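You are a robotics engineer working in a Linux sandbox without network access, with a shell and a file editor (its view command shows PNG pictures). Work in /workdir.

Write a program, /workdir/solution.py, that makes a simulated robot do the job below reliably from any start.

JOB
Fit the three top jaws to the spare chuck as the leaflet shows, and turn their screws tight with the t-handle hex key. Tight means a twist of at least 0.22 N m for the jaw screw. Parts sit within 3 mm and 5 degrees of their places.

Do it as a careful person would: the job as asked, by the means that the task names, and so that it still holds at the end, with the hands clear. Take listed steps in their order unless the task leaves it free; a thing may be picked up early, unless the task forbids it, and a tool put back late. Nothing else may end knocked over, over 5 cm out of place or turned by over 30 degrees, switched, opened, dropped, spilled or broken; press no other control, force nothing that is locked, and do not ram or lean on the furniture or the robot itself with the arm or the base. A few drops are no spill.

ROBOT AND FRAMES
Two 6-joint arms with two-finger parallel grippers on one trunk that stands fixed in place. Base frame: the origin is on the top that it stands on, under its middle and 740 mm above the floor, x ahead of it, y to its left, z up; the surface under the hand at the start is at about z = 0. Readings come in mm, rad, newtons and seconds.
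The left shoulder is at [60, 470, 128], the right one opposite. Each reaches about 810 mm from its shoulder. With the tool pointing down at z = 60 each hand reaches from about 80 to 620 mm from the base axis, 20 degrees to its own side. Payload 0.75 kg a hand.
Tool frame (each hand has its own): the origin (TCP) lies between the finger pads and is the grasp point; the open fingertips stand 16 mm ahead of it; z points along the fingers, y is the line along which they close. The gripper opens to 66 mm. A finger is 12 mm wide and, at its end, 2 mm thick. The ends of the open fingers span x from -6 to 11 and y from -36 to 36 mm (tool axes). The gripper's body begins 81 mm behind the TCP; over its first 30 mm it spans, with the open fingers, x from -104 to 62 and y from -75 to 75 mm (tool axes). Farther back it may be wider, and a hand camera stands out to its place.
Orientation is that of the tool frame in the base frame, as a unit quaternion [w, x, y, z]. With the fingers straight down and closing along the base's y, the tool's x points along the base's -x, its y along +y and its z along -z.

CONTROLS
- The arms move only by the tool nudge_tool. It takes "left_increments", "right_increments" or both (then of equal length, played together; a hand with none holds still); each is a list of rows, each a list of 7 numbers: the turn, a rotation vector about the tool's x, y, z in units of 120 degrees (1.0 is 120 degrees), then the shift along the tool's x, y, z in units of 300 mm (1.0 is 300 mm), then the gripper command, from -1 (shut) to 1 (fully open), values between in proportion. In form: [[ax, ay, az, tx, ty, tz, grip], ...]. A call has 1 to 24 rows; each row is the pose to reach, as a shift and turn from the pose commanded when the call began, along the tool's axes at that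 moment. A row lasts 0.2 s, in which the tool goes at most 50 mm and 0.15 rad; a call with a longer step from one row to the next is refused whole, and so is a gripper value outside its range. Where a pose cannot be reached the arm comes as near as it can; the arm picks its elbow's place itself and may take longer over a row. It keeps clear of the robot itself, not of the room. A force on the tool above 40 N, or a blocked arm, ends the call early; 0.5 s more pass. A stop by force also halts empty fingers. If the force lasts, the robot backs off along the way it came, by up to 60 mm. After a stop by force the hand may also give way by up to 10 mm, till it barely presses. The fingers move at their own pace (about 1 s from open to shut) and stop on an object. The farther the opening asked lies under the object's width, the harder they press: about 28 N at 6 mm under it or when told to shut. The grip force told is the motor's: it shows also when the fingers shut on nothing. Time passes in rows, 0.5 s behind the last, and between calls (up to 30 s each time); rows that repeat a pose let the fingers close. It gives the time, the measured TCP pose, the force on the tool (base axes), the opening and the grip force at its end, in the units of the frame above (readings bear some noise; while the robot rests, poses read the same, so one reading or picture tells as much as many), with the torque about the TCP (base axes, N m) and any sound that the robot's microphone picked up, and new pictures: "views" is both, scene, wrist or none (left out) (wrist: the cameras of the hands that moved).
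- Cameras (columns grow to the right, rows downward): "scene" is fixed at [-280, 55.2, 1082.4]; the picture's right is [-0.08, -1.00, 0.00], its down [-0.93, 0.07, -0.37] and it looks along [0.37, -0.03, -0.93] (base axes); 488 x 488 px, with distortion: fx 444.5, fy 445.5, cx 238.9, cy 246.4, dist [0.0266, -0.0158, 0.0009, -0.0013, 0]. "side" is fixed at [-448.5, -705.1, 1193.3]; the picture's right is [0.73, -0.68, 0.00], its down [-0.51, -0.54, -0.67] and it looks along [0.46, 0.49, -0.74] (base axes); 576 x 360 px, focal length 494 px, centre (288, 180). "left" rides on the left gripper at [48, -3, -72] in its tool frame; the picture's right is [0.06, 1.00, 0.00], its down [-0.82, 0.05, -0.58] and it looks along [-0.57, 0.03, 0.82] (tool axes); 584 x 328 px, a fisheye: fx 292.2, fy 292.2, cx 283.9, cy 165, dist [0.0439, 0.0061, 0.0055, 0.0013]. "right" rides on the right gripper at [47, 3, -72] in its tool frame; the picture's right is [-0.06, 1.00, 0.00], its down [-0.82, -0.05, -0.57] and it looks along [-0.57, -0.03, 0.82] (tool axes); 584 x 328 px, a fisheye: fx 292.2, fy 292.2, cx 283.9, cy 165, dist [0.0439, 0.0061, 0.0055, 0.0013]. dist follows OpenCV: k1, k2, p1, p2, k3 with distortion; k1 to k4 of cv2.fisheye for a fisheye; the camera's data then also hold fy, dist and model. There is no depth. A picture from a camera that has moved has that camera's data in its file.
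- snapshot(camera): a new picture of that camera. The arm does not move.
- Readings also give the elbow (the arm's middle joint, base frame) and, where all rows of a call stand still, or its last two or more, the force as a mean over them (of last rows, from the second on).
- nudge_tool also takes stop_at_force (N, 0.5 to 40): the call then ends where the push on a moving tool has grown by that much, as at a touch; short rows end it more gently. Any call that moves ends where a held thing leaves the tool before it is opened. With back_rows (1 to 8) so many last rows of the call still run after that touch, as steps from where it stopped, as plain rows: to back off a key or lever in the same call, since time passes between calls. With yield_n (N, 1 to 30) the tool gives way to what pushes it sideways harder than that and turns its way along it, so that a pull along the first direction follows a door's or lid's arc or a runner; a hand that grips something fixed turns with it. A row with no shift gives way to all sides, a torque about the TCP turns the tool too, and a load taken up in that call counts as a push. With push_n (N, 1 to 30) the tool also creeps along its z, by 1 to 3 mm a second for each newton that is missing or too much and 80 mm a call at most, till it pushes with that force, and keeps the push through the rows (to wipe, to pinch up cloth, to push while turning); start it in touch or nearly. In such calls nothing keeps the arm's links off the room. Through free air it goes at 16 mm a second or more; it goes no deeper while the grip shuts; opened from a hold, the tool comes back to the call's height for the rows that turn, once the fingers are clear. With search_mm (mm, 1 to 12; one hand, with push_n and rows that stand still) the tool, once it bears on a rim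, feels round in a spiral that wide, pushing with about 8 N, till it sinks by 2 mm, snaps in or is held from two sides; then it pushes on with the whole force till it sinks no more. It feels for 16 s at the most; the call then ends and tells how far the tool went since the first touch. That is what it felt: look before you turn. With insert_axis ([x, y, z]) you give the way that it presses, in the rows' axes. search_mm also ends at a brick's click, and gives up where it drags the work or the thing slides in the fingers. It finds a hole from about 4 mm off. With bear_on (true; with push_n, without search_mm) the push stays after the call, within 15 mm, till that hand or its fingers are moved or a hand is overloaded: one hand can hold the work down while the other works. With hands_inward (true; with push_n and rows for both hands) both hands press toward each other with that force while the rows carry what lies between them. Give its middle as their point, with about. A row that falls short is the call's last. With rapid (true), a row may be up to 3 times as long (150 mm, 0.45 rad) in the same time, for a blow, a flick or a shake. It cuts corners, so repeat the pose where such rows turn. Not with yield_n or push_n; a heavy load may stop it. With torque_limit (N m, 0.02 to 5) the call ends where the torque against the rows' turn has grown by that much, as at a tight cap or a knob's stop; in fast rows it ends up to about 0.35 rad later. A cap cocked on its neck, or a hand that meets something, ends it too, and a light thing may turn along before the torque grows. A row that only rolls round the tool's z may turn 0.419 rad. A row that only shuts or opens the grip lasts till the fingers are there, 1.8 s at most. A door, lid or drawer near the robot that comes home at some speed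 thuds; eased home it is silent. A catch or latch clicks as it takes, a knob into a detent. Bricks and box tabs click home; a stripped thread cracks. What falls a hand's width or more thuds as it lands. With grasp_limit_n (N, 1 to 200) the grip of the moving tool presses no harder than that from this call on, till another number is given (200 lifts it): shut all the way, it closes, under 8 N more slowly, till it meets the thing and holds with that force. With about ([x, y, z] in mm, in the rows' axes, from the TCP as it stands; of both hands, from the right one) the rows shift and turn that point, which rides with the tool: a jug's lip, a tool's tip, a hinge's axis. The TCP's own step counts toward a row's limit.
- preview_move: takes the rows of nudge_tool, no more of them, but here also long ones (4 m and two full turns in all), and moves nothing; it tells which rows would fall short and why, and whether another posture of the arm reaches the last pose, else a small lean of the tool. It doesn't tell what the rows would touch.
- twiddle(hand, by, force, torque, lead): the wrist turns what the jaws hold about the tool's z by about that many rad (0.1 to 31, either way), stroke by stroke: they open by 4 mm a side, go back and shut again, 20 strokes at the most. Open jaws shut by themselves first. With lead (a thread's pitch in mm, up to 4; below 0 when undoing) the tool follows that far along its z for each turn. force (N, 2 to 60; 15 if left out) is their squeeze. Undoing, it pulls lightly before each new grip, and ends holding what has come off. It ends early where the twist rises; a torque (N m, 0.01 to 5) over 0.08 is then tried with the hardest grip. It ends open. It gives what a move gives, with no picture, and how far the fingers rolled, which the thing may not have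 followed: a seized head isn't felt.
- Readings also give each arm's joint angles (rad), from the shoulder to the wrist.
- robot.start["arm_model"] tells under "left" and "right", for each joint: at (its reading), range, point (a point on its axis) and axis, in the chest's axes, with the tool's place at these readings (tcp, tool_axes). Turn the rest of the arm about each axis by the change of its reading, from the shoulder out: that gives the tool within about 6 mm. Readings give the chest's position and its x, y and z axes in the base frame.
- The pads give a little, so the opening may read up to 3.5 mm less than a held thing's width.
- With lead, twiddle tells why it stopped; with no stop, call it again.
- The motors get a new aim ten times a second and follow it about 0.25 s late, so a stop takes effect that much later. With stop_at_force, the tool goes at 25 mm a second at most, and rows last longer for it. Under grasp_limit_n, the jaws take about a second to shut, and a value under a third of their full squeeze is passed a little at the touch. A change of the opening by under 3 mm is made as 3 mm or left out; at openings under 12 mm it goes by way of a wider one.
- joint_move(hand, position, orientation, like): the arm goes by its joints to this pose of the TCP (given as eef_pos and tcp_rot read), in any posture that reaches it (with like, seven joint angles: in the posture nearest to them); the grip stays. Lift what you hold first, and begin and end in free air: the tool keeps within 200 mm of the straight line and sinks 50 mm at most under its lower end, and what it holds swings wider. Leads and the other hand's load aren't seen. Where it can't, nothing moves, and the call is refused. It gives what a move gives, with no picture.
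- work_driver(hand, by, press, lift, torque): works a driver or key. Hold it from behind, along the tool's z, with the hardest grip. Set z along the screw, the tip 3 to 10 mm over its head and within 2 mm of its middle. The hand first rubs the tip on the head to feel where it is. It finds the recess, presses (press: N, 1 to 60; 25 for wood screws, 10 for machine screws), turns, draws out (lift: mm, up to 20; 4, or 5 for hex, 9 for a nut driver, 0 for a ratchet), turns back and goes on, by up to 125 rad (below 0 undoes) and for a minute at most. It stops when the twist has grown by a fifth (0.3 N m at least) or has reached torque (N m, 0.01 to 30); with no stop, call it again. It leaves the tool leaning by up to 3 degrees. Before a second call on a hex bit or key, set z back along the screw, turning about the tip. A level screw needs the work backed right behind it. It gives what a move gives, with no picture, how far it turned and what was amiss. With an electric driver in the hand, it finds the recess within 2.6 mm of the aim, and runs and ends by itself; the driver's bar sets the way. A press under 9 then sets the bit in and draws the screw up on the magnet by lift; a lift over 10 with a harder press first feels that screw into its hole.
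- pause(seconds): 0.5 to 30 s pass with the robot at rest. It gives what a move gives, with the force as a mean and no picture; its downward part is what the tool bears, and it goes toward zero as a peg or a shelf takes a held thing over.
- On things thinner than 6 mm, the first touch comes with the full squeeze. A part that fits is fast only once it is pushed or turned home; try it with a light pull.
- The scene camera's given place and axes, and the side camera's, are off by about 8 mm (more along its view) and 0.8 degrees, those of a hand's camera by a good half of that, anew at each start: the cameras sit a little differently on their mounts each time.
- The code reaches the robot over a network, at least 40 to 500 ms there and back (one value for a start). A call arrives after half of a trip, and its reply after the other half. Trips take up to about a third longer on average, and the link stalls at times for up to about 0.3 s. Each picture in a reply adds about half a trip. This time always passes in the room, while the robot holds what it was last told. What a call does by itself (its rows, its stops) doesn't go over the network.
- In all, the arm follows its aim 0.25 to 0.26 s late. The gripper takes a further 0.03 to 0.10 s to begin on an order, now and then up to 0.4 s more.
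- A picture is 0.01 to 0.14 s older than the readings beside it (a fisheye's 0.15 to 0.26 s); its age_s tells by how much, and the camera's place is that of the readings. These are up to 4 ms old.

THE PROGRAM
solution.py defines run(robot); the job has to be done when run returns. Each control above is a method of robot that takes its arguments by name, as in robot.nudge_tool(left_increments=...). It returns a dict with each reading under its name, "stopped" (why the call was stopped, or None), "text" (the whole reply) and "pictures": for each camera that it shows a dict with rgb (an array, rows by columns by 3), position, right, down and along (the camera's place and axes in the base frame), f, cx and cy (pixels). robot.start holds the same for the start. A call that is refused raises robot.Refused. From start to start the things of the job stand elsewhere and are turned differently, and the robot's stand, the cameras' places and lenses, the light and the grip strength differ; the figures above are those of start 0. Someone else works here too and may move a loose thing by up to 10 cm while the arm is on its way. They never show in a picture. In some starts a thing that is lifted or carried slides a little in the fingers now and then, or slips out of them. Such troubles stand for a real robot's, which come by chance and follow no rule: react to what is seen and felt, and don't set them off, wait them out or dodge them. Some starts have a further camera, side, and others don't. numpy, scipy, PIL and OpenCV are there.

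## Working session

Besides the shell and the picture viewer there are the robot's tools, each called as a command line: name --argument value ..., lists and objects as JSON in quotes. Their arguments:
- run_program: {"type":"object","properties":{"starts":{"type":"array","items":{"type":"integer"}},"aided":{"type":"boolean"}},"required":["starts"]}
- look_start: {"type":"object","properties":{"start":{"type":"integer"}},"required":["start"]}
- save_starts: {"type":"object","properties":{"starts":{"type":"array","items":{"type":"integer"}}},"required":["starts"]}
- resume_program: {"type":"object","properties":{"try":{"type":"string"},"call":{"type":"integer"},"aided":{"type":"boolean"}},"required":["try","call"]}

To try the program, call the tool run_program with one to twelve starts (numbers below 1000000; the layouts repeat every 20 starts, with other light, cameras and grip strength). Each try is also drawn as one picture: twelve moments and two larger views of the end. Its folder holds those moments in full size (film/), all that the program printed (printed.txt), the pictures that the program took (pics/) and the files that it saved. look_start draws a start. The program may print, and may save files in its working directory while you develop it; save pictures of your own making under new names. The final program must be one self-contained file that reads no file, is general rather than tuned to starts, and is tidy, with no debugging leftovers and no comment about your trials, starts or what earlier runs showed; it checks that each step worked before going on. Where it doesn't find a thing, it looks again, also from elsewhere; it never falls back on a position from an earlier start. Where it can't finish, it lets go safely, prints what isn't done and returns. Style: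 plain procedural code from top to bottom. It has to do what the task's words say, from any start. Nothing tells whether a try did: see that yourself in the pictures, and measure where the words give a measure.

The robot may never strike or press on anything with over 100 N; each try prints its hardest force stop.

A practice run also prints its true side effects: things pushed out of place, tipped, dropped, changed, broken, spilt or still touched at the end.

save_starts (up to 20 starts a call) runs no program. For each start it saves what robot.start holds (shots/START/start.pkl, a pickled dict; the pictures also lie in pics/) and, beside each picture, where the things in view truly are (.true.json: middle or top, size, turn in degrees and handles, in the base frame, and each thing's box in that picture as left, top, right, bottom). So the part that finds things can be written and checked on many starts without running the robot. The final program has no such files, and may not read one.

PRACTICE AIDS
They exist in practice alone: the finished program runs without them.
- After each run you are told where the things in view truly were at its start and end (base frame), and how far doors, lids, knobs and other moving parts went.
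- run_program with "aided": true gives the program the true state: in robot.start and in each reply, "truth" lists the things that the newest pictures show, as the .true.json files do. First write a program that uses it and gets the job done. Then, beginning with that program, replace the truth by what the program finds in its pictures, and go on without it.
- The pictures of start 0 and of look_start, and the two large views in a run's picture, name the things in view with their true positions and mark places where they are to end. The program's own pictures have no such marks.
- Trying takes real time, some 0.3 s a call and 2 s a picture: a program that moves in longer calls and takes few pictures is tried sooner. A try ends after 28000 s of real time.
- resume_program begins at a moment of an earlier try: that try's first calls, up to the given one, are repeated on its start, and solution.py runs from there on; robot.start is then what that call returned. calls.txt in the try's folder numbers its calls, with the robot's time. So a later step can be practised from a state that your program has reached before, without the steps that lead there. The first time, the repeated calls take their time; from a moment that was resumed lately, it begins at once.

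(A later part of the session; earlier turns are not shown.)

```bash
cd /workdir && wc -l solution.py && python3 -m py_compile solution.py && ls -l solution.py && grep -nE "open\(|pickle|truth|\.save|imwrite" solution.py | head; for d in runs/058_start*; do echo "$d $(wc -l < $d/calls.txt) calls; printed: $(cat $d/printed.txt | tr '\n' '|' | cut -c1-200)"; done
```

```text
1963 solution.py
-rw-r--r-- 1 agent agent 90625 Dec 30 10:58 solution.py
runs/058_start136 1152 calls; printed: All three jaws are fitted and tight, and the key is back in its holder.|
runs/058_start137 1154 calls; printed: All three jaws are fitted and tight, and the key is back in its holder.|
runs/058_start138 1172 calls; printed: All three jaws are fitted and tight, and the key is back in its holder.|
runs/058_start139 1321 calls; printed: All three jaws are fitted and tight, and the key is back in its holder.|
runs/058_start140 1535 calls; printed: All three jaws are fitted and tight, and the key is back in its holder.|
runs/058_start141 1091 calls; printed: All three jaws are fitted and tight, and the key is back in its holder.|
runs/058_start142 1179 calls; printed: All three jaws are fitted and tight, and the key is back in its holder.|
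runs/058_start143 1418 calls; printed: All three jaws are fitted and tight, and the key is back in its holder.|
runs/058_start144 1308 calls; printed: All three jaws are fitted and tight, and the key is back in its holder.|
runs/058_start145 1277 calls; printed: All three jaws are fitted and tight, and the key is back in its holder.|
runs/058_start146 1130 calls; printed: All three jaws are fitted and tight, and the key is back in its holder.|
runs/058_start147 1147 calls; printed: All three jaws are fitted and tight, and the key is back in its holder.|
```

View /workdir/runs/058_start140/film.png

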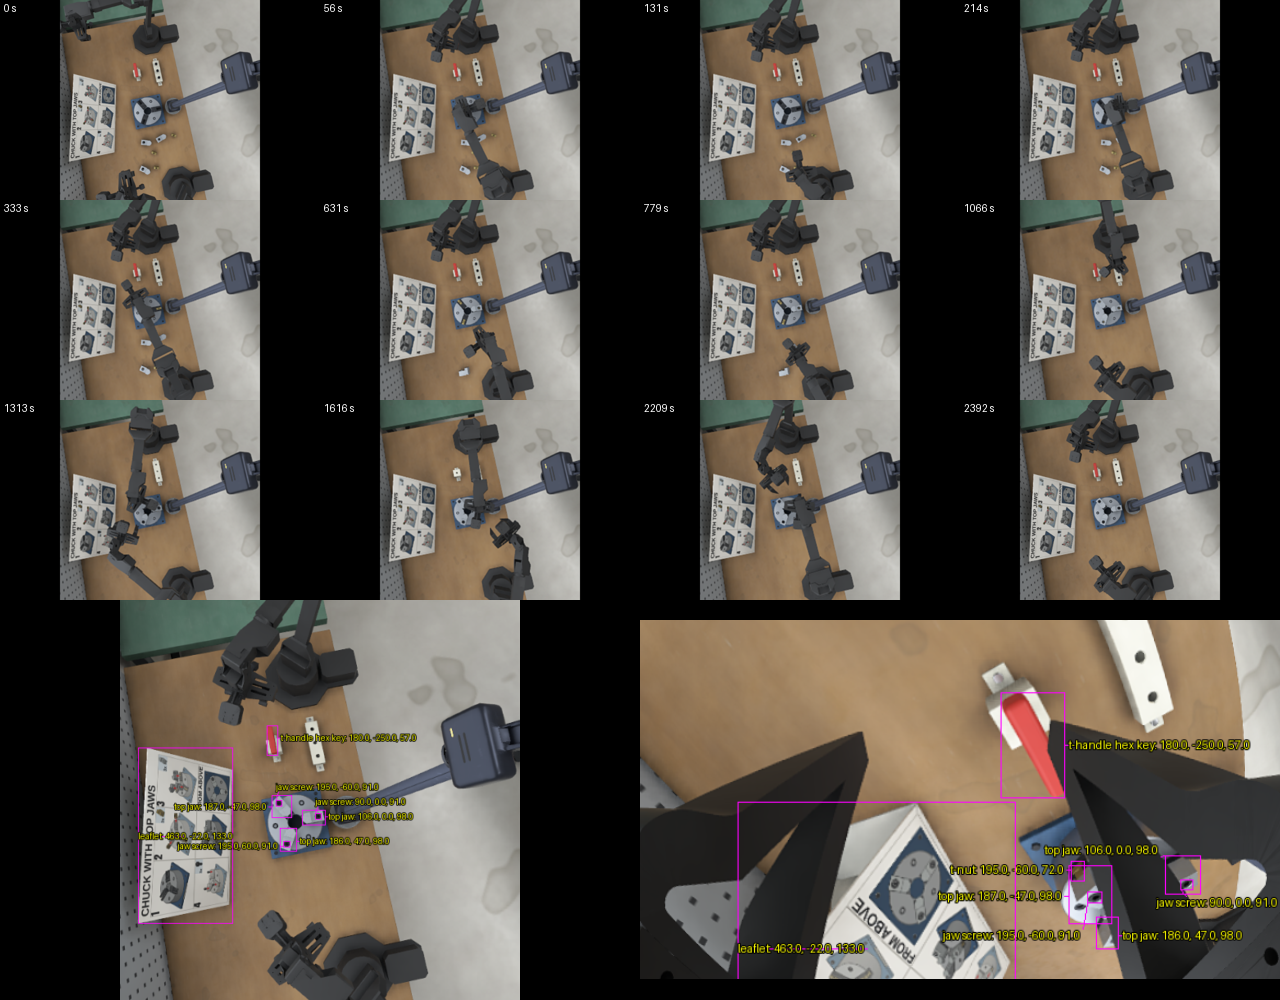

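View /workdir/runs/058_start143/film.png

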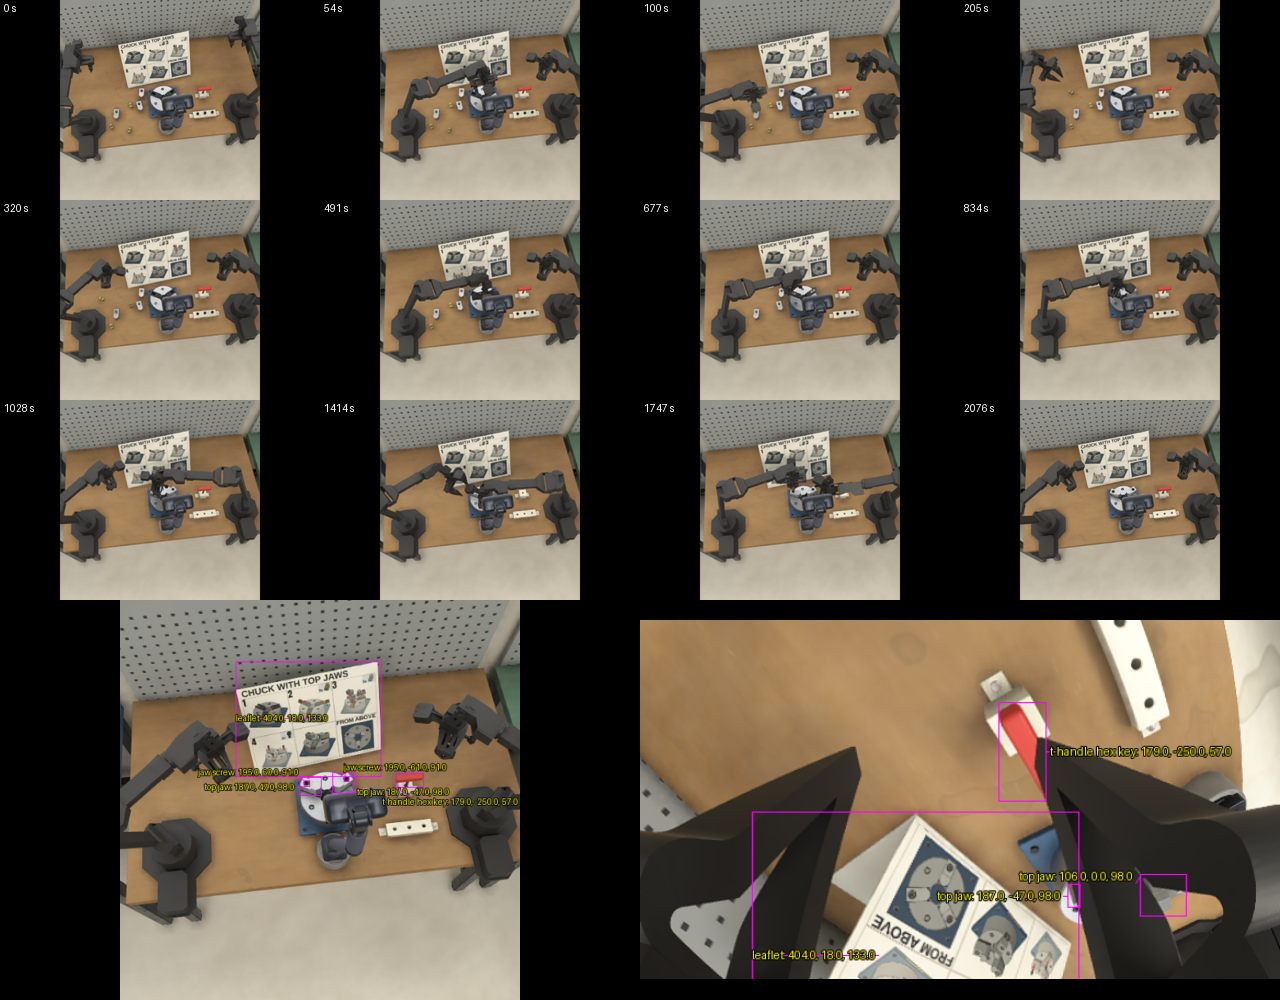

